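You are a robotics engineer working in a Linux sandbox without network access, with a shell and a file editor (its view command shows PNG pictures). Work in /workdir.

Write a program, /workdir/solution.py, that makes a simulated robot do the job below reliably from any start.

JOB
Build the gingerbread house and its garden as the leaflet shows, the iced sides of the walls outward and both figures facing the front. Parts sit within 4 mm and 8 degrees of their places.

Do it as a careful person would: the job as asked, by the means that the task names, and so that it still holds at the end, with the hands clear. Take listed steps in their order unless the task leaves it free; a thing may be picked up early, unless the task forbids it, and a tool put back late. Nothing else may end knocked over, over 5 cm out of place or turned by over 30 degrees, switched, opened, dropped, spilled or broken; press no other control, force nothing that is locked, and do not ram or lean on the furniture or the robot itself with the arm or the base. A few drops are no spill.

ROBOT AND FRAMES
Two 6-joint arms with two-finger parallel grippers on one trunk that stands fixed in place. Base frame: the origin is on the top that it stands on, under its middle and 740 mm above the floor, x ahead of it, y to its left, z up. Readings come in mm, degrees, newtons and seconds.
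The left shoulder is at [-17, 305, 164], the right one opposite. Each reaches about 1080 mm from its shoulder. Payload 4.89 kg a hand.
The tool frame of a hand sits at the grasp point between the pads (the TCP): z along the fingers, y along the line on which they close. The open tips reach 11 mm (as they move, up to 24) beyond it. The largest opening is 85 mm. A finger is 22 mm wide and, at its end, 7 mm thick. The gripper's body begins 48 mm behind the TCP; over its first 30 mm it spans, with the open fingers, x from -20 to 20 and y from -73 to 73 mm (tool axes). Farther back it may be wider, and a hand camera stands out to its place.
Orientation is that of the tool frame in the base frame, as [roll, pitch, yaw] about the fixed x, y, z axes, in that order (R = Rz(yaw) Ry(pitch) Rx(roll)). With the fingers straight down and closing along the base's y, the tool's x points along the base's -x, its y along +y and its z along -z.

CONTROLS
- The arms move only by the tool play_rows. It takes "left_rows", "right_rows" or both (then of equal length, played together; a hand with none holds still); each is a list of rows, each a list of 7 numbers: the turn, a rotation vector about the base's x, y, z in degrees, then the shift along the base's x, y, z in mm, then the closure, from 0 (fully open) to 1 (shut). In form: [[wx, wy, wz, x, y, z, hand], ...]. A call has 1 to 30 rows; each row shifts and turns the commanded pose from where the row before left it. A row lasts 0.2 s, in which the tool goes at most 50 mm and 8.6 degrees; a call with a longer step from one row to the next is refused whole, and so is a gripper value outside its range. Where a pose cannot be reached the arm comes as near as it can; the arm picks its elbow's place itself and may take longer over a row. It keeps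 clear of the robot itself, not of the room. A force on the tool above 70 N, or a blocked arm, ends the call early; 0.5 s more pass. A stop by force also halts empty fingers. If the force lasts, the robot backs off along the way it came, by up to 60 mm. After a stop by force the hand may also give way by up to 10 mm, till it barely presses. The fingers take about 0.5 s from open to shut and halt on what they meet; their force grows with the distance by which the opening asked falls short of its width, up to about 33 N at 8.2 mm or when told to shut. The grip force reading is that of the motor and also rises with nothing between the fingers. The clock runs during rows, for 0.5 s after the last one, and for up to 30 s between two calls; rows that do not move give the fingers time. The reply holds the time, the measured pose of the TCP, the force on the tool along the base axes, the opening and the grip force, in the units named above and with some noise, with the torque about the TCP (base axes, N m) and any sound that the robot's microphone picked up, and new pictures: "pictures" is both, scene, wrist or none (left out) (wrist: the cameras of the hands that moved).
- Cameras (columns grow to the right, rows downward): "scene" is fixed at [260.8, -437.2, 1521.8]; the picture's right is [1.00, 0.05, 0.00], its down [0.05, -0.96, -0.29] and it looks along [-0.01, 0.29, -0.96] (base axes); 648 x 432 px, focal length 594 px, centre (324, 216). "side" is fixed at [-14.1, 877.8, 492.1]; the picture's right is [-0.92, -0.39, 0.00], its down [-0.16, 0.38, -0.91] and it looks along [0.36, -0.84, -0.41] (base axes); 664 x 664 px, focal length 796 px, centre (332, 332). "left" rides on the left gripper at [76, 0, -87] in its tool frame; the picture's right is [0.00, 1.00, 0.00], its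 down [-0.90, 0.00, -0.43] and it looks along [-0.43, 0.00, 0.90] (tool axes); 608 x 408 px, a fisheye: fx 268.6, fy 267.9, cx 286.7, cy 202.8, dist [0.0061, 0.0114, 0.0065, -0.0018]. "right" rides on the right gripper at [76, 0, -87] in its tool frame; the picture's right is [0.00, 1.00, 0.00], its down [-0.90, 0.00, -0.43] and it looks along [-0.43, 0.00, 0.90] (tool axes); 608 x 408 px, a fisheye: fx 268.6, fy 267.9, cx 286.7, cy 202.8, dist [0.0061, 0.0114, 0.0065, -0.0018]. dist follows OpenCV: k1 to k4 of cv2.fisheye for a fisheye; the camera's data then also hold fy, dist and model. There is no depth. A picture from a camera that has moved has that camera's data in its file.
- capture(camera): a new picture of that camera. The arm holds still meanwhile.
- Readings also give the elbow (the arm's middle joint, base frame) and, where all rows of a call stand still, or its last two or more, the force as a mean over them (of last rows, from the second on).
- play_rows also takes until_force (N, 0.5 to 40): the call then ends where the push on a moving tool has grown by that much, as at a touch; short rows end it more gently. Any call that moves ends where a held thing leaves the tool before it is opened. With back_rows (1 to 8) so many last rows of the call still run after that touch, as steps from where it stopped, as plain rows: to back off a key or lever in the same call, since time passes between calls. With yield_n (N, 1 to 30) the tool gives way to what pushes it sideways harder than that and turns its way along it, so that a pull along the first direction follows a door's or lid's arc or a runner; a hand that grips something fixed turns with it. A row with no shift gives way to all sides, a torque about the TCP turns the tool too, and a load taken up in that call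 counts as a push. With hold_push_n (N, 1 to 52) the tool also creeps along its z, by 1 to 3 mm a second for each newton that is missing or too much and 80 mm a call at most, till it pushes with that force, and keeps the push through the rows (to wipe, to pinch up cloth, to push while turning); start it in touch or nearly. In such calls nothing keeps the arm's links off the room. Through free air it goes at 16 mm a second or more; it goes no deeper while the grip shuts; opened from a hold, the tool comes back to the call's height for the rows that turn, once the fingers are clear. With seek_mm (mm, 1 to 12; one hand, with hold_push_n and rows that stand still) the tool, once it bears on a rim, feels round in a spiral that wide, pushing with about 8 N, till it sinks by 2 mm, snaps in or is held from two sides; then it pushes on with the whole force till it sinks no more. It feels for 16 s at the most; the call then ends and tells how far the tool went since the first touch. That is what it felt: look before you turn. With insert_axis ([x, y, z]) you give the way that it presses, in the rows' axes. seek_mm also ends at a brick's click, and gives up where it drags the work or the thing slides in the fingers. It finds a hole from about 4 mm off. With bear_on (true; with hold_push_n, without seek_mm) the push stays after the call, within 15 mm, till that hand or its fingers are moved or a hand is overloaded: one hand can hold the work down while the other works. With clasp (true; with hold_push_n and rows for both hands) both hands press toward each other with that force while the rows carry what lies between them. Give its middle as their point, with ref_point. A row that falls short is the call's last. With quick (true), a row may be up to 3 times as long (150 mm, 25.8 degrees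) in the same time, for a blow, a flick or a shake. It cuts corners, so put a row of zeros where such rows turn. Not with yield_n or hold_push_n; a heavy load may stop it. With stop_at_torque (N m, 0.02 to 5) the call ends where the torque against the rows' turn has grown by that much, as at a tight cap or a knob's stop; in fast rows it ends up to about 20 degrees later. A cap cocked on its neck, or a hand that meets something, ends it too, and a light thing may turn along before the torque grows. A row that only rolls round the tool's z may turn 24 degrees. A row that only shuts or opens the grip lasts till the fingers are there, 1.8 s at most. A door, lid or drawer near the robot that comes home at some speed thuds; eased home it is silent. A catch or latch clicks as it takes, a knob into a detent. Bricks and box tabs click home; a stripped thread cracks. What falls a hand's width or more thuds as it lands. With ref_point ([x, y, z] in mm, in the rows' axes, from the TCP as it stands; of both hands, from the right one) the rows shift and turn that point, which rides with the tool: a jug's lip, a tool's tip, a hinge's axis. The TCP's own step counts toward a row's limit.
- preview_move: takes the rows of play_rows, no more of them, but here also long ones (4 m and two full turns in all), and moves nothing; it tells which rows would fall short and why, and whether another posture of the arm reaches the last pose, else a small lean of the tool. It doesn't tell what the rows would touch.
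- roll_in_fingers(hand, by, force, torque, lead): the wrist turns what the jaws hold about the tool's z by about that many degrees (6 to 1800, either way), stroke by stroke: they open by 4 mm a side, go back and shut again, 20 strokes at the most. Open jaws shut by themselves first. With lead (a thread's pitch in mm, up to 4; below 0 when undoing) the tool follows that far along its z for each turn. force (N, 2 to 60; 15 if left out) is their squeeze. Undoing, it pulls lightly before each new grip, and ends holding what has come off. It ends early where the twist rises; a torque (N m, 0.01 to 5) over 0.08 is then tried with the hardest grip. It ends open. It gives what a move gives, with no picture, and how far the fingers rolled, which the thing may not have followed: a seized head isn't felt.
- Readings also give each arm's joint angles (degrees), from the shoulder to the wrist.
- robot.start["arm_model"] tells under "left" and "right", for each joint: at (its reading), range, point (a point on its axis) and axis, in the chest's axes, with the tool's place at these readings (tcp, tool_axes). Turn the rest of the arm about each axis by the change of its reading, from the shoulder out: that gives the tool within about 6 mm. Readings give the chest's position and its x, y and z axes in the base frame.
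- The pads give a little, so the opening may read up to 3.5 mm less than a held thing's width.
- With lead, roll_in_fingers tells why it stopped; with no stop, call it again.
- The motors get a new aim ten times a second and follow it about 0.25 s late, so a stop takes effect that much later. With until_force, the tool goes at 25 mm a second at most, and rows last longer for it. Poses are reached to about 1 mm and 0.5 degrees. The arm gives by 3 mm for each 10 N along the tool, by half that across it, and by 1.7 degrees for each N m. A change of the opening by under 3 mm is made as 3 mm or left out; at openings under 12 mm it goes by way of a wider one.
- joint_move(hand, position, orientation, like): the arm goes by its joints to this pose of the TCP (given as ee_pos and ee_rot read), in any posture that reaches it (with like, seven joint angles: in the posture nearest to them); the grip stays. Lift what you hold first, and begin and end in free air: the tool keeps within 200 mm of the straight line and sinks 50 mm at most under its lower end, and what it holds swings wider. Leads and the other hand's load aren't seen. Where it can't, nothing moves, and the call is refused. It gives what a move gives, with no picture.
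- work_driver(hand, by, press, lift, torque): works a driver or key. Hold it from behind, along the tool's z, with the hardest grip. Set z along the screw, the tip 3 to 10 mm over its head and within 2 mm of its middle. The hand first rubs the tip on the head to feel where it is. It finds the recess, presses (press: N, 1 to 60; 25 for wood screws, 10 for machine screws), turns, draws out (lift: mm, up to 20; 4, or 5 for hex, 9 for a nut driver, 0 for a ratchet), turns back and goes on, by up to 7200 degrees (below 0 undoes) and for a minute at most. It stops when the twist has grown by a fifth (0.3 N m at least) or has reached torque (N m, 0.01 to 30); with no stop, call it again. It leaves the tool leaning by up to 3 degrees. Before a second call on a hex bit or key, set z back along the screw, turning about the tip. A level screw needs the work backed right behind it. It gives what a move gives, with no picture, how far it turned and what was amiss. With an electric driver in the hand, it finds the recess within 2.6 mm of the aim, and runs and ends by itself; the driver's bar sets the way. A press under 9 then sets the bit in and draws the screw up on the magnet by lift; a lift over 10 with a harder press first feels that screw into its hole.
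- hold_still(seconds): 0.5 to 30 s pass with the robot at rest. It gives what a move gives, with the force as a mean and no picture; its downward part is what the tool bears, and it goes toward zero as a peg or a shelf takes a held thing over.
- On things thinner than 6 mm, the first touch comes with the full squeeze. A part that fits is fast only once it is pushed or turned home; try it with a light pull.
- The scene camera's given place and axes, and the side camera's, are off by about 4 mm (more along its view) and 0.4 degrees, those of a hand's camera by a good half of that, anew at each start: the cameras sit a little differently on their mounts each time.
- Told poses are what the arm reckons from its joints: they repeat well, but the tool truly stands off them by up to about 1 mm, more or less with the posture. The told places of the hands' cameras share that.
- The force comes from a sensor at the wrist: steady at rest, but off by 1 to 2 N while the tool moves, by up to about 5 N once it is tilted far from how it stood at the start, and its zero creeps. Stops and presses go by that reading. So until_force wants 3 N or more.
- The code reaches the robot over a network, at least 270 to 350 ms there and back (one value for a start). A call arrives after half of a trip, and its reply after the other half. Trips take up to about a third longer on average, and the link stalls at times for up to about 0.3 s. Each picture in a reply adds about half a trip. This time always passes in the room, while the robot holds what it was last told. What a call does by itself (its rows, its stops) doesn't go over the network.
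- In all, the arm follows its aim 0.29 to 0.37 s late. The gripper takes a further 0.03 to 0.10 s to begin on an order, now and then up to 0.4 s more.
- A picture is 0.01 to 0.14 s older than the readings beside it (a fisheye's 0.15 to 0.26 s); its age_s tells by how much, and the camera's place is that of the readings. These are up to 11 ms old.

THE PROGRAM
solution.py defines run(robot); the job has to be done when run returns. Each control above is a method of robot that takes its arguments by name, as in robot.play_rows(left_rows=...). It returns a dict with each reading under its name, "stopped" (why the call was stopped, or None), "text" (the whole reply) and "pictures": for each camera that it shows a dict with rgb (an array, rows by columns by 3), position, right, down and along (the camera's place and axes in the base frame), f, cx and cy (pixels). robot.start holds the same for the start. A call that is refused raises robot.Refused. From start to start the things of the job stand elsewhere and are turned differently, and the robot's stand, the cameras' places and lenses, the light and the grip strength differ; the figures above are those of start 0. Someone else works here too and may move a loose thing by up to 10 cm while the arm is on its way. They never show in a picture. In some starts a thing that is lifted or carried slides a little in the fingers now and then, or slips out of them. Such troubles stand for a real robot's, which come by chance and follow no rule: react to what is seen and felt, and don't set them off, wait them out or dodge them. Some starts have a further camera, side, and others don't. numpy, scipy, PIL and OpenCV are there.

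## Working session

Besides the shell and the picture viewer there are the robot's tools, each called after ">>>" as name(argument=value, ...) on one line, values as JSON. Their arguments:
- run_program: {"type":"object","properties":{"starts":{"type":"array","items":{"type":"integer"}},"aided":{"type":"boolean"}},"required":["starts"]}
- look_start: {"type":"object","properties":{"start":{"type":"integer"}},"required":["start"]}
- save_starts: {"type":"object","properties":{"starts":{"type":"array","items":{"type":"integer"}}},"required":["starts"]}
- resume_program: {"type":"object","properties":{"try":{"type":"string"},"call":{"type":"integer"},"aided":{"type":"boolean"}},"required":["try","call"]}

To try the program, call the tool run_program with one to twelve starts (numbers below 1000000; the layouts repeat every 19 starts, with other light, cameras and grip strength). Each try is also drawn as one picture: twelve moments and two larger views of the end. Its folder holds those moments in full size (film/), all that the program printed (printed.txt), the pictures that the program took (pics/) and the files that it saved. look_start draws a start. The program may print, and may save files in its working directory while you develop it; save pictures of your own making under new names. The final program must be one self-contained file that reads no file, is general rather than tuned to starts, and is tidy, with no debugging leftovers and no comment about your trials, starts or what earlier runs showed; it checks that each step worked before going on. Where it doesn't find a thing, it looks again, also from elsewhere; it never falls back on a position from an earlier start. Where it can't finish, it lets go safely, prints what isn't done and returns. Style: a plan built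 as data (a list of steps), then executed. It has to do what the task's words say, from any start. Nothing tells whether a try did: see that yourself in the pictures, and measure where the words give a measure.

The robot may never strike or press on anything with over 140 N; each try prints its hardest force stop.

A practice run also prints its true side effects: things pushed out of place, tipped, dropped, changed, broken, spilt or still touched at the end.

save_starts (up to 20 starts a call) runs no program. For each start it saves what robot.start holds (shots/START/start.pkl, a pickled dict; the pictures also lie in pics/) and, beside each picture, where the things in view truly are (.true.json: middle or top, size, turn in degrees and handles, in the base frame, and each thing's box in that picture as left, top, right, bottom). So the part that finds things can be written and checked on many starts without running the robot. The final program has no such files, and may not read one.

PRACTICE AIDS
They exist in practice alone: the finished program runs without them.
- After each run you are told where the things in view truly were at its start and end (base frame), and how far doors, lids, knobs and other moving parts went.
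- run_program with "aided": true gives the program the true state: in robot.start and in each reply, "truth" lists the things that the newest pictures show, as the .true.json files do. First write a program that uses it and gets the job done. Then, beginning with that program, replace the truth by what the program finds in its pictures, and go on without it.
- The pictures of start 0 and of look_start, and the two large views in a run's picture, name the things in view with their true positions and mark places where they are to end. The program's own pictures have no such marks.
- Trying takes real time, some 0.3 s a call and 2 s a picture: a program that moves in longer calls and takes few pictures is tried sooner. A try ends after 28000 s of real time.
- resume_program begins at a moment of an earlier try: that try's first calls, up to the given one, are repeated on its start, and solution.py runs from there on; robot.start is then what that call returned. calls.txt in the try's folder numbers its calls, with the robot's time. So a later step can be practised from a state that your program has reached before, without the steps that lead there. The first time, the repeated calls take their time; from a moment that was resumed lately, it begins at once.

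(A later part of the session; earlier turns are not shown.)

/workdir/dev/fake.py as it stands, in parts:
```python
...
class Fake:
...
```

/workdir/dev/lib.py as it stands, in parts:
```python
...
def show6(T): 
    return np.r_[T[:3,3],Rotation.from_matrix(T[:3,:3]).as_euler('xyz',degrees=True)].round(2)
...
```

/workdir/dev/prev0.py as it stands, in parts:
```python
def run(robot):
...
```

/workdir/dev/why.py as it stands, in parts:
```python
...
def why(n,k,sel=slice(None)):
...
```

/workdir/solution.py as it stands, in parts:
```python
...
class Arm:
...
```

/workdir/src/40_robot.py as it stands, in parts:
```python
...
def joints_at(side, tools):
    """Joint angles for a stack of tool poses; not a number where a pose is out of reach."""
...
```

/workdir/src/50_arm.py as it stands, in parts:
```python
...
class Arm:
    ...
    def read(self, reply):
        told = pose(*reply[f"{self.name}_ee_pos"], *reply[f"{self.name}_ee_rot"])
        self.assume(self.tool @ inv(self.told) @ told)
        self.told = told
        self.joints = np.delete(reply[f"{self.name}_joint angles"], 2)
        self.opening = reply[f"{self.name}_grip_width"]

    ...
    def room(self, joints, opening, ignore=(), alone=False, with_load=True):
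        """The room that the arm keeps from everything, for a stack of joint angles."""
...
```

```bash
cd /workdir && python3 -c "
import pickle
s=pickle.load(open('shots/0/start.pkl','rb'))
m=s['arm_model']['left']
print(m.keys() if hasattr(m,'keys') else type(m))
for k,v in m.items():
    if isinstance(v,list) and isinstance(v[0],dict):
        for j in v: print(j)
    else: print(k,v)
print([j['range'] for j in s['arm_model']['right']['joints']])
"; grep -o '"[^"]*another posture[^"]*"' -m1 /dev/null; python3 - <<'E'
import pickle,re,collections
out=pickle.load(open('/workdir/runs/006_start0/prev.pkl','rb'))
print([o[4] for o in out if 'another posture' in o[4]['text']][0])
E
```

```text
dict_keys(['at', 'range', 'point', 'axis', 'slides', 'tcp', 'tool_axes'])
at [33.66, 13.5, 0.0, 84.73, 98.26, 90.03, 33.66]
range [[-170.0, 170.0], [-95.0, 112.0], [0.0, 0.0], [2.0, 164.0], [-66.0, 273.0], [-170.0, 170.0], [-175.0, 175.0]]
point [[60.0, 420.0, 0.0], [-16.5, 305.1, 0.0], [-16.5, 305.1, 0.0], [138.7, 359.2, 413.3], [461.6, 144.2, 357.2], [391.2, 38.5, 357.2], [474.6, -16.9, 257.3]]
axis [[0.0, 0.0, -1.0], [0.5542, 0.8324, 0.0], [0.0, 0.0, 0.0], [0.5542, 0.8324, 0.0], [-0.5542, -0.8324, 0.0], [0.8324, -0.5542, 0.0006], [-0.0008, -0.0001, 1.0]]
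slides [False, False, False, False, False, False, False]
tcp [474.7, -16.9, 115.2]
tool_axes [[-1.0, -0.0002, -0.0008], [-0.0002, 1.0, 0.0001], [0.0008, 0.0001, -1.0]]
{'stopped': None, 'text': 'left hand would fall short: row 8 (row 8: the arm would meet the other arm; short by 62.0 mm and 13.0 degrees; another posture of the arm reaches the last pose)', 'left hand would fall short': 'row 8 (row 8: the arm would meet the other arm; short by 62.0 mm and 13.0 degrees; another posture of the arm reaches the last pose)', 'truth': [{'name': 'iced house board', 'centre': [269.0, 64.0, 13.0], 'size': [290.0, 220.0, 26.0], 'yaw': -5.0, 'tilt': 0, 'foot_top_z': [0.0, 26.0]}, {'name': 'gingerbread gable', 'centre': [365.0, 278.0, 60.0], 'size': [133.0, 7.0, 104.0], 'yaw': -92.0, 'tilt': 0, 'foot_top_z': [8.0, 112.0]}, {'name': 'gingerbread gable', 'centre': [335.0, -189.0, 60.0], 'size': [133.0, 7.0, 104.0], 'yaw': -89.0, 'tilt': 0, 'foot_top_z': [8.0, 112.0]}, {'name': 'gingerbread wall', 'centre': [318.0, 258.0, 36.0], 'size': [88.0, 7.0, 56.0], 'yaw': -92.0, 'tilt': 0, 'foot_top_z': [8.0, 64.0]}, {'name': 'gingerbread wall', 'centre': [289.0, -168.0, 36.0], 'size': [88.0, 7.0, 56.0], 'yaw': -89.0, 'tilt': 0, 'foot_top_z': [8.0, 64.0]}, {'name': 'forked tree half', 'centre': [321.0, 342.0, 38.0], 'size': [56.0, 7.0, 60.0], 'yaw': -92.0, 'tilt': 0, 'foot_top_z': [8.0, 68.0]}, {'name': 'forked tree half', 'centre': [290.0, -251.0, 38.0], 'size': [56.0, 7.0, 60.0], 'yaw': -89.0, 'tilt': 0, 'foot_top_z': [8.0, 68.0]}, {'name': 'pointed tree half', 'centre': [369.0, 390.0, 46.0], 'size': [56.0, 7.0, 76.0], 'yaw': -92.0, 'tilt': 0, 'foot_top_z': [8.0, 84.0]}, {'name': 'pointed tree half', 'centre': [336.0, -301.0, 46.0], 'size': [56.0, 7.0, 76.0], 'yaw': -89.0, 'tilt': 0, 'foot_top_z':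 [8.0, 84.0]}, {'name': 'gingerbread man', 'centre': [323.0, 404.0, 40.0], 'size': [43.0, 7.0, 64.0], 'yaw': -92.0, 'tilt': 0, 'foot_top_z': [8.0, 72.0]}, {'name': 'snowman biscuit', 'centre': [290.0, -313.0, 41.0], 'size': [32.0, 7.0, 66.0], 'yaw': -89.0, 'tilt': 0, 'foot_top_z': [8.0, 74.0]}, {'name': 'biscuit fence', 'centre': [218.0, 391.0, 26.0], 'size': [72.0, 7.0, 36.0], 'yaw': -92.0, 'tilt': 0, 'foot_top_z': [8.0, 44.0]}, {'name': 'biscuit fence', 'centre': [186.0, -299.0, 26.0], 'size': [72.0, 7.0, 36.0], 'yaw': -89.0, 'tilt': 0, 'foot_top_z': [8.0, 44.0]}, {'name': 'gingerbread roof panel', 'centre': [211.0, 279.0, 20.0], 'size': [124.0, 75.0, 23.0], 'yaw': -92.0, 'tilt': 0, 'foot_top_z': [8.0, 31.0]}, {'name': 'lollipop', 'centre': [263.0, 415.0, 18.0], 'size': [21.0, 21.0, 58.0], 'yaw': 163.0, 'tilt': 90, 'foot_top_z': [5.0, 31.0]}, {'name': 'gingerbread roof panel', 'centre': [181.0, -187.0, 20.0], 'size': [124.0, 75.0, 23.0], 'yaw': -89.0, 'tilt': 0, 'foot_top_z': [8.0, 31.0]}], 'pictures': {}}Traceback (most recent call last):
  File "<string>", line 10, in <module>
    print([j['range'] for j in s['arm_model']['right']['joints']])
                               ~~~~~~~~~~~~~~~~~~~~~~~^^^^^^^^^^
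KeyError: 'joints'
```

```bash
cd /workdir && cat > /tmp/a.py <<'E'
import sys; sys.argv=sys.argv[:1]
exec(open('/workdir/dev/why.py').read())
_route=Arm.route
def route(self,goal,opening):
    r=_route(self,goal,opening)
    if r is None:
        q=joints_at(self.side,goal)[0]; print('  noroute',self.name,'load' if self.load else '',self.joints.round(),'->',q.round(),show6(goal)[:3].round(),self.room([self.joints,q],opening).round(),'alone',self.room([self.joints,q],opening,alone=True).round(),'other',self.other.joints.round())
    return r
Arm.route=route; VERB=0
for N,k in ((1,2),(6,1),(17,2),(16,11)):
    F=Fake(N); OUT=[]; P0=PLAN; PLAN=P0[:k]; print(N)
    try: run(F)
    except Setback as e: print('FAILED',e)
    PLAN=P0
E
OMP_NUM_THREADS=1 python3 /tmp/a.py 2>&1 | cut -c1-230 | head -40
```

```text
1
  noroute right  [  68.   27.  133.  200.  117. -152.] -> [-58. -26. 102.  76.  90. -58.] [ 330. -600.  400.] [21. 30.] alone [21. 30.] other [ 48.  17. 100. 116.  90. 138.]
front gable: there is no free way for the right arm
  noroute right  [  68.   27.  133.  200.  117. -152.] -> [  9. -17.  98.  67.  88.   9.] [ 334. -230.  377.] [21. -2.] alone [21. 30.] other [ 48.  17. 100. 116.  90. 138.]
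6
  noroute right  [ 56.  34.  82.  88. 106.  62.] -> [ 73.  20. 113. 132. 125.  32.] [224.  84.  95.] [30. 19.] alone [30. 19.] other [-58. -26. 102.  76.  90. -58.]
FAILED there is no free way for the right arm
17
  noroute right  [-58. -26. 102.  76.  90. -58.] -> [  71.   35.  113.  172.  143. -156.] [312. 129.  87.] [30. 17.] alone [30. 17.] other [ 22.  -4. 125. 121.  90. 110.]
  noroute right  [  71.   29.  109.  144.  136. -141.] -> [-58. -26. 102.  76.  90. -58.] [ 330. -600.  400.] [27. 30.] alone [ 4. 30.] other [ 44.  20.  95. 115.  90. -46.]
front gable: there is no free way for the right arm
  noroute right  [  71.   29.  109.  144.  136. -141.] -> [  9. -17.  98.  67.  88.   9.] [ 334. -230.  377.] [27.  9.] alone [ 4. 30.] other [ 44.  20.  95. 115.  90. -46.]
  noroute left load [ 44.  20.  95. 115.  90. -46.] -> [-58. -26. 102.  76.  90. -58.] [330. 600. 400.] [29.  4.] alone [30. 30.] other [  71.   29.  109.  144.  136. -141.]
FAILED there is no free way for the left arm
16
  noroute left  [-58. -26. 102.  76.  90. -58.] -> [  73.    1.  159.  178.  133. -160.] [177. 148.  86.] [30. 23.] alone [30. 30.] other [ 54.  13. 106. 119.  90. -40.]
  noroute left  [-58. -26. 102.  76.  90. -58.] -> [  75.   36.  159.  237.  139. -140.] [193. 117.  77.] [30. 22.] alone [30. 22.] other [ 54.  13. 106. 119.  90. -40.]
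  noroute right  [  75.   31.  114.  181.  121. -101.] -> [  5. -16. 127. 112.  90. -85.] [ 397. -256.  185.] [17. 30.] alone [ 4. 30.] other [ 15. -18. 136. 118.  90. -71.]
  noroute left  [ 15. -18. 136. 118.  90. -71.] -> [-58. -26. 102.  76.  90. -58.] [330. 600. 400.] [24.  4.] alone [30. 30.] other [  75.   31.  114.  181.  121. -101.]
right pointed tree half: there is no free way for the left arm
  noroute left  [ 15. -18. 136. 118.  90. -71.] -> [-26. -25. 102.  65.  96. -25.] [334. 430. 377.] [ 24. -23.] alone [30. 30.] other [  75.   31.  114.  181.  121. -101.]
  noroute right  [  75.   31.  114.  181.  121. -101.] -> [-58. -26. 102.  76.  90. -58.] [ 330. -600.  400.] [17. 30.] alone [ 4. 30.] other [ 15. -18. 136. 118.  90. -71.]
FAILED there is no free way for the right arm
```

```bash
cd /workdir && wc -l src/*.py dev/*.py && cat src/00_head.py src/10_solid.py src/20_kit.py
```

```text
    74 src/00_head.py
   118 src/10_solid.py
   169 src/20_kit.py
   106 src/25_plan.py
   251 src/30_vision.py
   133 src/35_search.py
   141 src/40_robot.py
   193 src/50_arm.py
   165 src/60_scene.py
   184 src/70_work.py
    78 dev/base.py
    64 dev/boardfit.py
    22 dev/calib0.py
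    24 dev/explore1.py
    38 dev/explore2.py
    43 dev/fake.py
    21 dev/kin0.py
   102 dev/lib.py
    24 dev/prev0.py
    31 dev/rec.py
    10 dev/survey0.py
    12 dev/t1.py
    21 dev/t10.py
    32 dev/t11.py
    18 dev/t12.py
    21 dev/t13.py
    11 dev/t14.py
    18 dev/t15.py
     7 dev/t16.py
    13 dev/t17.py
     5 dev/t18.py
    15 dev/t19.py
    18 dev/t2.py
    25 dev/t3.py
    19 dev/t4.py
    27 dev/t5.py
     9 dev/t6.py
    18 dev/t7.py
    20 dev/t8.py
    29 dev/t9.py
    13 dev/util.py
    29 dev/why.py
  2371 total
import functools
import itertools
import math
from dataclasses import dataclass

import cv2
import numpy as np
from scipy.spatial import ConvexHull
from scipy.spatial.transform import Rotation

# ----------------------------------------------------------------------------
# Poses (4 x 4 matrices, mm and degrees)
# ----------------------------------------------------------------------------


def pose(x=0.0, y=0.0, z=0.0, roll=0.0, pitch=0.0, yaw=0.0):
    T = np.eye(4)
    T[:3, :3] = Rotation.from_euler("xyz", [roll, pitch, yaw], degrees=True).as_matrix()
    T[:3, 3] = x, y, z
    return T


def twisted(twist):
    """The pose of a shift and a rotation vector."""
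    T = np.eye(4)
    T[:3, :3] = Rotation.from_rotvec(twist[3:], degrees=True).as_matrix()
    T[:3, 3] = twist[:3]
    return T


def twist_of(T):
    return np.r_[T[:3, 3], Rotation.from_matrix(T[:3, :3]).as_rotvec(degrees=True)]


def inv(T):
    out = np.eye(4)
    out[:3, :3] = T[:3, :3].T
    out[:3, 3] = -T[:3, :3].T @ T[:3, 3]
    return out


def apply(T, points):
    return np.asarray(points, float) @ T[:3, :3].T + T[:3, 3]


def shifted(T, shift):
    out = T.copy()
    out[:3, 3] += shift
    return out


def norm(v):
    return np.linalg.norm(v, axis=-1)


def unit(v):
    v = np.asarray(v, float)
    return v / np.maximum(norm(v), 1e-9)[..., None]


def gap(A, B):
    """Distance and angle between two poses."""
    twist = twist_of(inv(A) @ B)
    return norm(twist[:3]), norm(twist[3:])


def heading(T):
    return math.degrees(math.atan2(T[1, 0], T[0, 0]))


UP = np.array([0.0, 0.0, 1.0])
FINGERS_DOWN = pose(pitch=180)


# ----------------------------------------------------------------------------
# Shapes, made of coloured convex solids
# ----------------------------------------------------------------------------

WOOD = (210, 182, 150)
TEAL = (135, 188, 185)
BISCUIT = (188, 110, 45)
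SNOW = (206, 216, 230)
ICING = (238, 235, 232)
RED = (215, 90, 95)
GREEN = (70, 135, 45)
YELLOW = (235, 190, 60)
ORANGE = (235, 142, 65)
PURPLE = (170, 140, 220)
PAPER = (200, 197, 194)
BLACK = (45, 43, 43)
ROOM = (150, 155, 160)


class Solid:
    def __init__(self, points, colour, hard=True):
        self.points, self.colour, self.hard = np.asarray(points, float), colour, hard
        hull = ConvexHull(self.points)
        self.planes, face = np.unique(hull.equations.round(4) + 0.0, axis=0, return_inverse=True)
        face = face.ravel()
        self.edges = np.array([
            [*np.delete(hull.simplices[i], k), face[i], face[j]]
            for i, around in enumerate(hull.neighbors) for k, j in enumerate(around)
            if i < j and face[i] != face[j]])
        self.low, self.high = self.points.min(0), self.points.max(0)


class Shape:
    def __init__(self, solids, symmetries=np.eye(4)[None]):
        self.solids, self.symmetries = solids, symmetries
        self.ends = np.concatenate([s.points[s.edges[:, :2]] for s in solids])
        self.sides = np.concatenate([s.planes[s.edges[:, 2:], :3] for s in solids])
        self.lows = np.array([s.low for s in solids])
        self.highs = np.array([s.high for s in solids])
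        self.low, self.high = self.lows.min(0), self.highs.max(0)
        self.middle, self.radius = (self.low + self.high) / 2, norm(self.high - self.low) / 2

    def balls(self):
        """Small balls along the edges."""
        edges = np.concatenate([s.points[s.edges[:, :2]] for s in self.solids if s.hard])
        points = np.concatenate([np.linspace(a, b, int(norm(b - a) / 4) + 2) for a, b in edges])
        _, first = np.unique(np.round(points / 6), axis=0, return_index=True)
        return np.c_[points[first], np.full(len(first), 0.5)]

    def alike(self, A, B, distance, angle):
        """Whether the shape lies much the same in both poses."""
        traces = np.einsum("sij,ij->s", (A @ self.symmetries)[:, :3, :3], B[:3, :3])
        return (norm(apply(A, self.middle) - apply(B, self.middle)) < distance
                and traces.max() > 1 + 2 * math.cos(math.radians(angle)))

    def cast(self, origin, rays):
        """Depth, face normal and colour where each ray first meets the shape."""
        depth = np.full(len(rays), np.inf)
        normal, colour = np.zeros((len(rays), 3)), np.zeros((len(rays), 3))
        origin = np.broadcast_to(origin, rays.shape)
        slope = 1 / np.where(np.abs(rays) < 1e-9, 1e-9, rays)

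        def crossing(index, low, high):
            a, b = (low - origin[index]) * slope[index], (high - origin[index]) * slope[index]
            near, far = np.minimum(a, b).T, np.maximum(a, b).T
            leave = np.minimum(np.minimum(far[0], far[1]), far[2])
            return index[(np.maximum(np.maximum(near[0], near[1]), near[2]) <= leave) & (leave > 0)]

        inside = crossing(np.arange(len(rays)), self.low, self.high)
        for solid in self.solids if len(inside) else ():
            index = crossing(inside, solid.low, solid.high)
            if not len(index):
                continue
            rate = rays[index] @ solid.planes[:, :3].T
            rate[np.abs(rate) < 1e-9] = 1e-9
            t = -(origin[index] @ solid.planes[:, :3].T + solid.planes[:, 3]) / rate
            entries = np.where(rate < 0, t, -np.inf)
            enter = entries.max(1)
            hit = (enter < np.where(rate > 0, t, np.inf).min(1)) & (enter > 0) & (enter < depth[index])
            depth[index[hit]] = enter[hit]
            normal[index[hit]] = solid.planes[entries.argmax(1)[hit], :3]
            colour[index[hit]] = solid.colour
        return depth, normal, colour


def block(xs, ys, zs, colour):
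    return Solid(list(itertools.product(xs, ys, zs)), colour)


def slab(outline, ys, colour, hard=True):
    """An outline in x and z, drawn out along y."""
    return Solid([(x, y, z) for x, z in outline for y in ys], colour, hard)


def layer(outline, zs, colour, hard=True):
    """An outline in x and y, drawn out along z."""
    return Solid([(x, y, z) for x, y in outline for z in zs], colour, hard)


def lathe(profile, colour, at=np.eye(4), sides=16):
    """A profile of (radius, z) pairs, turned about z."""
    turn = np.arange(sides) * 2 * np.pi / sides
    return Solid(apply(at, [(r * np.cos(a), r * np.sin(a), z) for r, z in profile for a in turn]), colour)


def arc(x, y, radius, first, last, count=7):
    return [(x + radius * np.cos(a), y + radius * np.sin(a)) for a in np.radians(np.linspace(first, last, count))]


def mirrored(outline):
    return [(-x, z) for x, z in outline]


def symmetric(outline):
    return list(outline) + mirrored(outline)


# ----------------------------------------------------------------------------
# The kit. A flat part's frame lies at the middle of its foot, z up, its iced side toward -y
# ----------------------------------------------------------------------------

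THICKNESS = 7.0
TRAY_TOP = 8.0
BOARD_TOP = 12.0
RAIL_TOP = 22.0
SOCKET_TOP = 26.0
BALL_RADIUS = 10.5
BALL_HEIGHT = 47.5
STICK_RADIUS = 5.0
GUMDROP_RADIUS = 8.3
ROOF_PITCH = 40.0
FRONT = (-3.8, -3.4)


def spins(count):
    return np.array([pose(yaw=yaw) for yaw in np.arange(count) * 360 / count])


def box(x0, x1, z0, z1):
    return [(x0, z0), (x1, z0), (x1, z1), (x0, z1)]


def both_sides(*outlines):
    return [*outlines, *map(mirrored, outlines)]


def inset(outline, by):
    points = np.array(outline, float)
    points = points[ConvexHull(points).vertices]
    normals = unit(np.roll(points, -1, 0) - points)[:, ::-1] * [1, -1]
    before = np.roll(normals, 1, 0)
    return points - by * (normals + before) / (1 + (normals * before).sum(1))[:, None]


def biscuit(outlines, coat=None, piping=()):
    """A flat part: its convex pieces, a coat of icing on both sides, and what is piped on its front."""
    solids = [slab(outline, (-THICKNESS / 2, THICKNESS / 2), BISCUIT) for outline in outlines]
    if coat:
        solids += [slab(inset(outline, 0.9), (-3.7, 3.7), coat, hard=False) for outline in outlines]
    for level, (outline, colour) in enumerate(piping):
        solids.append(slab(outline, (FRONT[0] - 0.02 * level, FRONT[1]), colour, hard=False))
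    return Shape(solids, spins(2 if coat else 1))


def gable_shape():
    door = [arc(0, 36, radius, 0, 180) + [(-radius, 12), (radius, 12)] for radius in (14.5, 11)]
    piping = [(door[0], ICING), (door[1], RED)]
    piping += [(outline, ICING) for outline in both_sides(box(22.5, 42, 23.5, 45))]
    piping += [(outline, BISCUIT) for outline in both_sides(box(25.5, 39, 26.5, 42))]
    pieces = [symmetric([(50, 0), (50, 62), (0, 104)]),
              *both_sides([(49, 41.5), (59.8, 47.6), (63, 51.3), (49, 62.9)],
                          [(59.8, 47.6), (66.3, 55.2), (61.9, 58.9), (55.4, 51.3)])]
    return biscuit(pieces, piping=piping)


def wall_shape():
    piping = [(outline, ICING) for outline in both_sides(box(8.3, 31.7, 20.3, 45.7))]
    piping += [(outline, YELLOW) for outline in both_sides(box(11.3, 28.7, 23.3, 42.7))]
    return biscuit([box(-44, 44, 0, 56)], piping=piping)


def forked_shape():
    return biscuit([symmetric([(28, 0), (28, 12), (14.6, 32.6)]),
                    *both_sides([(4.1, 29.6), (21.4, 29.6), (10.6, 50), (4.1, 50)],
                                [(4.1, 48), (15.4, 48), (8.8, 60), (6, 60), (4.1, 57)])], GREEN)


def pointed_shape():
    return biscuit([symmetric([(15.4, 48), (0, 76)]), box(-9, 9, 33.4, 51),
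                    *both_sides([(6, 0), (28, 0), (28, 12), (14.6, 32.6), (4.1, 32.6), (4.1, 3)],
                                [(4.1, 29.6), (21.4, 29.6), (10.6, 50), (4.1, 50)])], GREEN)


def fence_shape():
    pickets = [[(x - 4.5, 0), (x + 4.5, 0), (x + 4.5, 31), (x, 36), (x - 4.5, 31)] for x in np.arange(-2, 3) * 15.75]
    return biscuit([box(-36, 36, 0, 11), box(-36, 36, 21, 26), *pickets], ICING)


def snowman_shape():
    rounds = [box(-16, 16, 0, 12), arc(0, 23, 16, 0, 340, 18), arc(0, 45, 11.3, 0, 330, 12)]
    hat = [box(-11.5, 11.5, 53.5, 57.5), box(-8, 8, 55, 66)]
    piping = [(inset(outline, 0.9), ICING) for outline in rounds] + [(inset(outline, 0.9), BLACK) for outline in hat]
    return biscuit(rounds + hat, piping=piping + [(box(-9.5, 9.5, 35, 39), RED)])


def man_shape():
    return biscuit([box(-16, 16, 0, 12), symmetric([(15, 12), (9, 30), (9, 46)]), arc(0, 54, 10, 0, 330, 12),
                    symmetric([(20, 35), (21.5, 39), (20, 44), (5, 45)])])


def roof_shape():
    solids = [block((-62, 62), (-37.5, 37.5), (0, THICKNESS), BISCUIT),
              lathe([(GUMDROP_RADIUS, THICKNESS), (GUMDROP_RADIUS, 17.5), (6.8, 20.6), (4.4, 23)], RED)]
    strips = [box(-59.8, 59.8, s * 31.8, s * 35.3) for s in (-1, 1)]
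    strips += [box(s * 56.3, s * 59.8, -33, 33) for s in (-1, 1)]
    for slope, offset in itertools.product((-1, 1), np.arange(-3, 4) * 25.0):
        ends = max(-57.5, offset - 33), min(57.5, offset + 33)
        strips.append([(x + d, slope * (x - d - offset)) for x in ends for d in (-1.2, 1.2)])
    solids += [layer(strip, (THICKNESS - 0.1, THICKNESS + 1), ICING, hard=False) for strip in strips]
    return Shape(solids, spins(2))


def stick_shape():
    return Shape([lathe([(STICK_RADIUS, -60), (STICK_RADIUS, 60)], ICING, pose(pitch=90))], spins(2))


def lollipop_shape(colour):
    """Its frame lies at the middle of the ball, with the stick along -z."""
    return Shape([lathe(arc(0, 0, BALL_RADIUS + 0.1, -80, 80, 9), colour),
                  lathe([(2.3, -BALL_HEIGHT), (2.3, -9)], ICING, sides=12)], spins(72))


def rail(at, span, clear, foot, top, colour):
    """A rail along x, `clear` away from the axis on its +y side, with a lead-in at its top."""
    profile = [(0, foot), (0, top - 2), (2, top), (5.2, top), (7, foot)]
    return Solid(apply(at, [(x, clear + y, z) for y, z in profile for x in span]), colour)


def groove(at, span, clear, foot, top, colour):
    return [rail(at, span, clear, foot, top, colour),
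            rail(at @ pose(yaw=180), [-x for x in span], clear, foot, top, colour)]


def board_shape():
    """Its frame lies under its middle, with x to the right and the front toward -y."""
    icing = BOARD_TOP, RAIL_TOP, ICING

    def stops(at, half):
        return groove(at @ pose(yaw=90), (-3.4, 3.4), half + 0.7, *icing)

    corners = [arc(x * 129, y * 94, 12, a, a + 90, 5) for x, y, a in ((1, 1, 0), (-1, 1, 90), (-1, -1, 180), (1, -1, 270))]
    solids = [block((-145, 145), (-110, 110), (0, 8.6), RED), layer(sum(corners, []), (8, BOARD_TOP + 0.3), SNOW)]
    for at in (pose(0, -12.5), pose(0, 84.5, yaw=180)):
        solids += [rail(at, (-34, 34), 3.8, *icing), rail(at @ pose(yaw=180), (-50, 50), 3.8, *icing), *stops(at, 50)]
    for at, half in ((pose(-34, -58), 16), (pose(40, -58), 16), (pose(-96, -90), 36), (pose(96, -90), 36)):
        solids += groove(at, (-half, half), 3.8, *icing) + stops(at, half)
    for side in (-1, 1):
        tree = pose(side * 108, 52, yaw=90)
        solids += groove(pose(side * 46.5, 36, yaw=90), (-32, 32), 3.8, *icing) + stops(tree, 28)
        solids += groove(tree, (10.2, 26), 3.8, *icing) + groove(tree, (-26, -10.2), 3.8, *icing)
        solids.append(lathe([(10, BOARD_TOP), (7.1, SOCKET_TOP)], ICING, pose(side * 108, -34)))
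    return Shape(solids)


# Middle and half length of the right tray's racks; the left tray is its mirror image.
RACKS = {"gable": (-42, 92, 40), "wall": (-64, 46, 35), "forked": (20, 46, 27.7), "pointed": (70, 92, 27.7),
         "figure": (82, 46, 17.5), "fence": (66, -58, 31.6)}


def tray_shape(side):
    solids = [block((-113.4 * side, 109.6 * side), (-107.5, 107.5), (0, TRAY_TOP), TEAL),
              lathe([(10, TRAY_TOP), (6.6, 21)], TEAL, pose(side * 73.4, -5.5))]
    for x, y, half in RACKS.values():
        solids += groove(pose(side * x, y), (-half, half), 3.9, TRAY_TOP, 18.2, TEAL)
    for x in (-77, 3) if side > 0 else ():
        solids += groove(pose(x, 2), (-4, 4), 5.5, TRAY_TOP, 14, TEAL)
    return Shape(solids)


def leaflet_shape():
    """The leaflet on its stand. Its frame lies at the middle of its lower edge."""
    card = Solid([(x, y + back, z) for x in (-211.5, 211.5) for y, z in ((0, 0), (149, 263.5)) for back in (0, 3)], PAPER)
    ribs = [Solid([(x + d, y, z) for d in (-1, 1) for y, z in ((5, 0), (120, 205), (175, 0))], PAPER) for x in (-150, 150)]
    return Shape([card, block((-210.5, 210.5), (3, 192), (0, 2), PAPER), *ribs])
```

```bash
cd /workdir && cat src/25_plan.py src/30_vision.py
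```

```text
# ----------------------------------------------------------------------------
# The kinds of parts, and the plan that the leaflet shows
# ----------------------------------------------------------------------------


def finger_reach(opening):
    """How far the fingertips stand beyond the tool's origin."""
    return 24 - 13 * ((opening - 13) / 72) ** 2


@dataclass(frozen=True, eq=False)
class Grasp:
    """A tool pose in the part's frame, the width between the pads, and how much it is disliked."""
    tool: np.ndarray
    width: float
    cost: float


def pinches(width, depth, spots, tilts, arounds=(0,), offsets=(0,), cost=0.0):
    """Grasps from the part's top. The pads meet it at one of the (x, z) spots, `depth` behind their tips."""
    return [Grasp(pose(x, 0, z, pitch=tilt, yaw=around) @ pose(yaw=flip) @ FINGERS_DOWN
                  @ pose(offset, 0, depth - finger_reach(width)), width, cost + 0.3 * rank + abs(offset) / 10)
            for rank, (x, z) in enumerate(spots)
            for tilt, around, flip, offset in itertools.product(tilts, arounds, (0, 180), offsets)]


@dataclass(frozen=True, eq=False)
class Kind:
    name: str
    shape: Shape
    grasps: list
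    rests: list  # the poses in which it can rest on the table
    play: tuple  # how far it may be off where it rests
    slide: tuple  # how far it may be off in the fingers
    looks: int = 1  # from how many sides the other hand has to see it before it is set down


def flat_kind(name, shape, *spots):
    rests = [pose(), pose(z=THICKNESS / 2, roll=90), pose(z=THICKNESS / 2, roll=-90)]
    grasps = pinches(THICKNESS, 9, spots, np.arange(-36, 37, 12))
    return Kind(name, shape, grasps, rests, (3, 2, 1, 1.5, 1.5, 3), (6, 0.5, 4, 0.8, 5, 0.8))


def lollipop_kind(name, colour):
    grasps = pinches(2 * BALL_RADIUS, 6, [(0, 0)], np.arange(0, 131, 10), np.arange(0, 360, 15), (0, -4, 4))
    rests = [pose(z=BALL_RADIUS + 2, roll=86), pose(z=BALL_HEIGHT)]
    return Kind(name, lollipop_shape(colour), grasps, rests, (4, 4, 4, 7, 7, 0), (2, 2, 2, 8, 8, 0), looks=2)


GABLE = flat_kind("gable", gable_shape(), (0, 87), (0, 93))
WALL = flat_kind("wall", wall_shape(), (0, 45), (0, 49))
FORKED = flat_kind("forked tree half", forked_shape(), (0, 47), (0, 51))
POINTED = flat_kind("pointed tree half", pointed_shape(), (0, 71), (0, 72))
MAN = flat_kind("gingerbread man", man_shape(), (0, 54), (0, 59), (-5, 59), (5, 59))
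SNOWMAN = flat_kind("snowman", snowman_shape(), (0, 54), (0, 60), (-5, 60), (5, 60))
FENCE = flat_kind("fence", fence_shape(), (0, 26), (0, 30))
ROOF = Kind("roof panel", roof_shape(),
            pinches(2 * GUMDROP_RADIUS, 5, [(0, 14.5)], [0], np.arange(0, 180, 15))
            + pinches(2 * GUMDROP_RADIUS, 3, [(0, 16)], (12, 24), np.arange(0, 360, 15), cost=1.5),
            [pose()], (4, 4, 2, 1.5, 1.5, 4), (2, 2, 2, 4, 4, 5))
STICK = Kind("candy stick", stick_shape(), pinches(2 * STICK_RADIUS, 3, [(0, 0), (15, 0), (-15, 0)], (0, -6, 6)),
             [pose(z=STICK_RADIUS)], (4, 4, 2, 0, 2, 4), (5, 0.7, 1.5, 0, 5, 1))
ORANGE_LOLLIPOP = lollipop_kind("orange lollipop", ORANGE)
PURPLE_LOLLIPOP = lollipop_kind("purple lollipop", PURPLE)


@dataclass(frozen=True, eq=False)
class Step:
    name: str
    kind: Kind
    place: np.ndarray  # the part's pose on the board
    way: tuple  # the points that it passes on its way in, relative to that place; it is let go at the last


def slotted(name, kind, x, y, yaw=0, drop=RAIL_TOP - BOARD_TOP, height=0):
    """A step in which the part goes straight down, the last `drop` mm of it between other things."""
    return Step(name, kind, pose(x, y, BOARD_TOP + height, yaw=yaw), ((0, 0, drop + 6), (0, 0, -0.5)))


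def roofing(name, yaw):
    """A step in which a panel is laid on the gables a little too far up, and then drawn down to their hooks."""
    notch = pose(0, 36, BOARD_TOP, yaw=yaw) @ pose(58.4, 0, 55, pitch=ROOF_PITCH)
    return Step(name, ROOF, notch @ pose(-37.5, yaw=90), ((0, 2.5, 13), (0, 2.5, 1.2), (0, 0.7, 0.2)))


PLAN = [
    slotted("back gable", GABLE, 0, 84.5, yaw=180),
    slotted("front gable", GABLE, 0, -12.5),
    slotted("left wall", WALL, -46.5, 36, yaw=-90, drop=68),
    slotted("right wall", WALL, 46.5, 36, yaw=90, drop=68),
    roofing("left roof panel", 180),
    roofing("right roof panel", 0),
    Step("candy stick", STICK, pose(0, 36, 122, yaw=90), ((0, 0, 12), (0, 0, 3.5))),
    slotted("left forked tree half", FORKED, -108, 52, yaw=-90),
    slotted("right forked tree half", FORKED, 108, 52, yaw=90),
    slotted("left pointed tree half", POINTED, -108, 52, drop=60),
    slotted("right pointed tree half", POINTED, 108, 52, drop=60),
    slotted("gingerbread man", MAN, -34, -58),
    slotted("snowman", SNOWMAN, 40, -58),
    slotted("orange lollipop", ORANGE_LOLLIPOP, -108, -34, drop=SOCKET_TOP - BOARD_TOP, height=BALL_HEIGHT),
    slotted("purple lollipop", PURPLE_LOLLIPOP, 108, -34, drop=SOCKET_TOP - BOARD_TOP, height=BALL_HEIGHT),
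    slotted("left fence", FENCE, -96, -90),
    slotted("right fence", FENCE, 96, -90),
]


# ----------------------------------------------------------------------------
# Vision: the shapes are drawn as a camera should see them and fitted to its edges
# ----------------------------------------------------------------------------


class Body:
    """A shape, or a mere frame, at a pose that is given in its parent or else in the base frame."""

    def __init__(self, name, shape=None, local=None, parent=None, kind=None):
        self.name, self.shape, self.local, self.parent, self.kind = name, shape, local, parent, kind

    @property
    def world(self):
        return self.parent.world @ self.local if self.parent else self.local

    def chain(self):
        return [self, *(self.parent.chain() if self.parent else ())]

    def put(self, world, parent=None):
        self.local, self.parent = inv(parent.world) @ world if parent else world, parent


class View:
    """A picture from a hand's camera. `balls` stand for the robot, which hides a part of the scene."""

    def __init__(self, picture, hand, mount, balls):
        self.rgb = np.asarray(picture["rgb"], np.float32)
        self.focal = np.array([picture["f"], picture.get("fy", picture["f"])])
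        self.centre = np.array([picture["cx"], picture["cy"]])
        self.fisheye = picture.get("model") == "fisheye"
        self.distortion = np.r_[np.asarray(picture.get("dist", np.zeros(4)))[::-1], 1.0]
        self.hand, self.mount = hand, mount
        self.robot_depth = self.depth_of(balls)

    @property
    def camera(self):
        return self.hand.local @ self.mount.local

    def depth_of(self, balls):
        image = np.full(self.rgb.shape[:2], 1e5, np.float32)
        eye, axis = self.camera[:3, 3], self.camera[:3, 2]
        turn = np.arange(12)[:, None] * np.pi / 6
        for ball in balls[np.argsort(-norm(balls[:, :3] - eye))]:
            distance, ray = norm(ball[:3] - eye), unit(ball[:3] - eye)
            if distance > 1.3 * ball[3] and ray @ axis > 0.2:
                side = unit(np.cross(ray, axis + 1e-3))
                rim = np.cos(turn) * side + np.sin(turn) * np.cross(ray, side)
                outline = self.project(eye + 100 * (ray + rim * math.tan(math.asin(ball[3] / distance))))
                cv2.fillConvexPoly(image, np.round(outline).astype(np.int32), float(distance - ball[3]))
        return image

    def project(self, points):
        q = apply(inv(self.camera), points)
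        if self.fisheye:
            radius = np.maximum(norm(q[..., :2]), 1e-9)
            angle = np.minimum(np.arctan2(radius, q[..., 2]), 1.5)
            scale = angle * np.polyval(self.distortion, angle ** 2) / radius
        else:
            scale = 1 / np.maximum(q[..., 2], 1.0)
        return self.centre + self.focal * q[..., :2] * scale[..., None]

    def rays(self, pixels):
        q = (np.asarray(pixels, float) - self.centre) / self.focal
        radius = np.maximum(norm(q), 1e-9)
        angle = np.arctan(radius)
        for _ in range(6 if self.fisheye else 0):
            angle = radius / np.polyval(self.distortion, angle ** 2)
        rays = np.concatenate([q * (np.sin(angle) / radius)[..., None], np.cos(angle)[..., None]], -1)
        return rays @ self.camera[:3, :3].T

    def shows(self, pixels, border=3):
        height, width = self.rgb.shape[:2]
        inside = np.all((pixels > border) & (pixels < np.array([width, height]) - 1 - border), axis=-1)
        return inside & (norm((pixels - self.centre) / self.focal) < 1.1) if self.fisheye else inside

    def colours(self, pixels):
        """The picture at a two-dimensional array of pixel positions."""
        pixels = pixels.astype(np.float32)
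        return cv2.remap(self.rgb, pixels[..., 0], pixels[..., 1], cv2.INTER_LINEAR, borderMode=cv2.BORDER_REPLICATE)

    def draw(self, bodies, pixels):
        """Expected colour and depth at these pixels, and whether the robot shows there."""
        rays, origin = self.rays(pixels).reshape(-1, 3), self.camera[:3, 3]
        depth = np.where(rays[:, 2] < -0.1, origin[2] / np.maximum(-rays[:, 2], 0.1), 1e4)
        colour = np.where(depth[:, None] < 1e4, WOOD, ROOM).astype(float)
        for body in bodies:
            T = body.world
            d, normal, c = body.shape.cast(apply(inv(T), origin), rays @ T[:3, :3])
            nearer = d < depth
            depth[nearer] = d[nearer]
            colour[nearer] = c[nearer] * np.clip(0.64 + 0.48 * normal[nearer] @ T[2, :3], 0.5, 1.0)[:, None]
        size = pixels.shape[:-1]
        return colour.reshape(*size, 3), depth.reshape(size), look_up(self.robot_depth, pixels) < depth.reshape(size)


def look_up(image, pixels):
    column, row = np.moveaxis(np.round(pixels).astype(int), -1, 0)
    return image[np.clip(row, 0, image.shape[0] - 1), np.clip(column, 0, image.shape[1] - 1)]


OPPONENT = np.array([[0.13, 0.13, 0.13], [1.0, -1.0, 0.0], [0.0, 1.0, -1.0]]).T
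HALF_PIXELS = np.arange(-5, 6) * 0.5
WINDOW = np.exp(-0.5 * (HALF_PIXELS / 1.5) ** 2)


class Edges:
    """Points on those edges of a body that should show in a view, each with its expected colour step."""

    def __init__(self, view, body, bodies, spacing=4.0):
        self.view, self.body = view, body
        shape, T = body.shape, body.world
        eye = apply(inv(T), view.camera[:3, 3])
        facing = np.einsum("esk,ek->es", shape.sides, eye - shape.ends[:, 0]) > 0
        sharp = np.einsum("ek,ek->e", shape.sides[:, 0], shape.sides[:, 1]) < 0.9
        chosen = np.flatnonzero((facing[:, 0] != facing[:, 1]) | (facing.all(1) & sharp))
        ends = view.project(apply(T, shape.ends[chosen]))
        counts = np.floor(np.minimum(norm(ends[:, 1] - ends[:, 0]), 600) / spacing + 0.6).astype(int)
        self.edge = np.repeat(chosen, counts)
        self.fraction = np.concatenate([[], *((np.arange(n) + 0.5) / max(n, 1) for n in counts)])
        span = shape.ends[self.edge, 1] - shape.ends[self.edge, 0]
        self.points, self.tangents = shape.ends[self.edge, 0] + self.fraction[:, None] * span, unit(span)
        self.keep(view.shows(self.locate()[0]))

        _, depth, _ = view.draw(bodies, self.locate()[0])
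        self.keep(depth > norm(self.points - eye) - 1.0)
        pixels, normals = self.locate()
        across = np.arange(-6, 7) * 0.5 + 0.25
        colour, _, hidden = view.draw(bodies, pixels[:, None] + across[:-1, None] * normals[:, None])
        steps = np.diff(colour @ OPPONENT, axis=1) / (colour.mean((1, 2))[:, None, None] + 25)
        own = norm(steps[:, 5])
        blur = np.exp(-0.5 * ((HALF_PIXELS[:, None] - HALF_PIXELS) / 0.7) ** 2)
        pattern = np.einsum("ij,njc->nic", blur / blur[5].sum(), steps) * WINDOW[:, None]
        strength = np.sqrt((pattern ** 2).sum((1, 2)))
        good = (own > 0.05) & (strength > 0.018) & ~hidden.any(1)
        self.keep(good)
        self.pattern, self.strength = (pattern / np.maximum(strength, 1e-9)[:, None, None])[good], strength[good]
        self.targets = self.normals = self.weights = None

    def keep(self, mask):
        self.points, self.tangents = self.points[mask], self.tangents[mask]
        self.edge, self.fraction = self.edge[mask], self.fraction[mask]

    def locate(self):
        T = self.body.world
        pixels = self.view.project(apply(T, self.points))
        along = unit(self.view.project(apply(T, self.points + 0.2 * self.tangents)) - pixels)
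        return pixels, along[:, ::-1] * [-1, 1]

    def match(self, reach):
        """Looks across each edge, up to reach pixels, for the expected colour step."""
        pixels, normals = self.locate()
        self.targets, self.normals, self.weights = pixels, normals, np.zeros(len(pixels))
        if not len(pixels):
            return
        half = int(round(2 * reach)) + 1
        across = np.arange(-half - 6, half + 6) * 0.5 + 0.25
        line = pixels[:, None] + across[:, None] * normals[:, None]
        along = normals[:, None, ::-1] * [1, -1]
        colour = sum(self.view.colours(line + k * along) for k in (-1, 0, 1)) / 3
        slide = np.lib.stride_tricks.sliding_window_view
        steps = slide(np.diff(colour @ OPPONENT, axis=1), 11, axis=1) * WINDOW
        steps = steps / (slide(colour.mean(2), 12, axis=1).mean(2) + 25)[..., None, None]
        response = np.einsum("nsck,nkc->ns", steps, self.pattern)
        likeness = response / np.sqrt((steps ** 2).sum((2, 3)) + 1e-5)
        contrast = np.minimum(response / self.strength[:, None], 1.0)
        offsets = np.arange(-half, half + 1) * 0.5
        peak = np.zeros(response.shape, bool)
        peak[:, 1:-1] = (response[:, 1:-1] >= response[:, :-2]) & (response[:, 1:-1] > response[:, 2:])
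        quality = np.where(peak & (contrast > 0.2) & (likeness > 0.5), np.sqrt(np.abs(contrast)) * likeness ** 2, 0)
        best = np.clip((quality * np.exp(-0.5 * (offsets / reach) ** 2)).argmax(1), 1, 2 * half - 1)
        rows = np.arange(len(best))
        before, at, after = (response[rows, best + k] for k in (-1, 0, 1))
        fine = np.clip(0.5 * (before - after) / np.minimum(before - 2 * at + after, -1e-9), -0.5, 0.5)
        self.targets = pixels + (offsets[best] + 0.5 * fine)[:, None] * normals
        self.weights = quality[rows, best] * np.minimum(self.strength / 0.05, 1.0)

    def misses(self):
        return ((self.locate()[0] - self.targets) * self.normals).sum(1)

    def slopes(self):
        """How the misses change with a twist of each frame that carries the body or the camera."""
        points = apply(self.body.world, self.points)
        here = self.view.project(points)
        gradient = np.stack([((self.view.project(points + 0.1 * axis) - here) * self.normals).sum(1) / 0.1
                             for axis in np.eye(3)], axis=1)
        links = [(link, link.world, 1) for link in self.body.chain()]
        links += [(self.view.hand, self.view.hand.local, -1), (self.view.mount, self.view.camera, -1)]
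        result = []
        for link, frame, sign in links:
            g = sign * gradient @ frame[:3, :3]
            result.append((link, np.c_[g, np.radians(np.cross(apply(inv(frame), points), g))]))
        return result

    def agreement(self):
        """The weight of the points that lie on a matching edge, and that of all."""
        worth = np.minimum(self.strength / 0.05, 1.0)
        return (worth * (self.weights > 0) * np.exp(-0.5 * (self.misses() / 0.9) ** 2)).sum(), worth.sum()


@dataclass(frozen=True)
class Match:
    """How many of a body's edge points were found in the pictures, and how many were expected."""
    found: float
    expected: float

    @property
    def share(self):
        return self.found / (self.expected + 3)

    @property
    def good(self):
        return self.share > 0.5

    @property
    def missing(self):
        return self.expected > 15 and self.share < 0.4


def fit(views, bodies, shown, play, reaches=(7, 4, 2.5, 1.5), spacing=4.0):
    """Moves the frames in `play` till the edges of the `shown` bodies lie on those of the pictures.

    `play` gives for each frame how far it may be off in each of its own six directions. Returns a match
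    for each shown body."""
    start = {link: link.local for link in play}
    column = {link: slice(6 * i, 6 * i + 6) for i, link in enumerate(play)}
    spread = np.maximum(np.concatenate([[], *play.values()]), 1e-4)
    groups = []
    for stage, reach in enumerate(reaches):
        if stage in (0, len(reaches) - 2):
            groups = [Edges(view, body, bodies, spacing) for view in views for body in shown]
        for edges in groups:
            edges.match(reach)
        slopes = [np.zeros((len(edges.points), len(spread))) for edges in groups]
        for edges, J in zip(groups, slopes):
            for link, slope in edges.slopes():
                if link in play:
                    J[:, column[link]] += slope
        for scale in (0.6 * reach, 0.35 * reach, 0.25 * reach) if play else ():
            away = np.concatenate([twist_of(inv(start[link]) @ link.local) for link in play])
            normal, pull = np.diag(spread ** -2.0), -away / spread ** 2
            for edges, J in zip(groups, slopes):
                misses = edges.misses()
                weights = edges.weights / (1 + (misses / scale) ** 2) ** 2
                normal += J.T @ (J * weights[:, None])
                pull -= J.T @ (weights * misses)
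            change = np.linalg.solve(normal, pull)
            for link in play:
                link.local = link.local @ twisted(change[column[link]])
    return {body: Match(*np.sum([edges.agreement() for edges in groups if edges.body is body], axis=0)) for body in shown}
```

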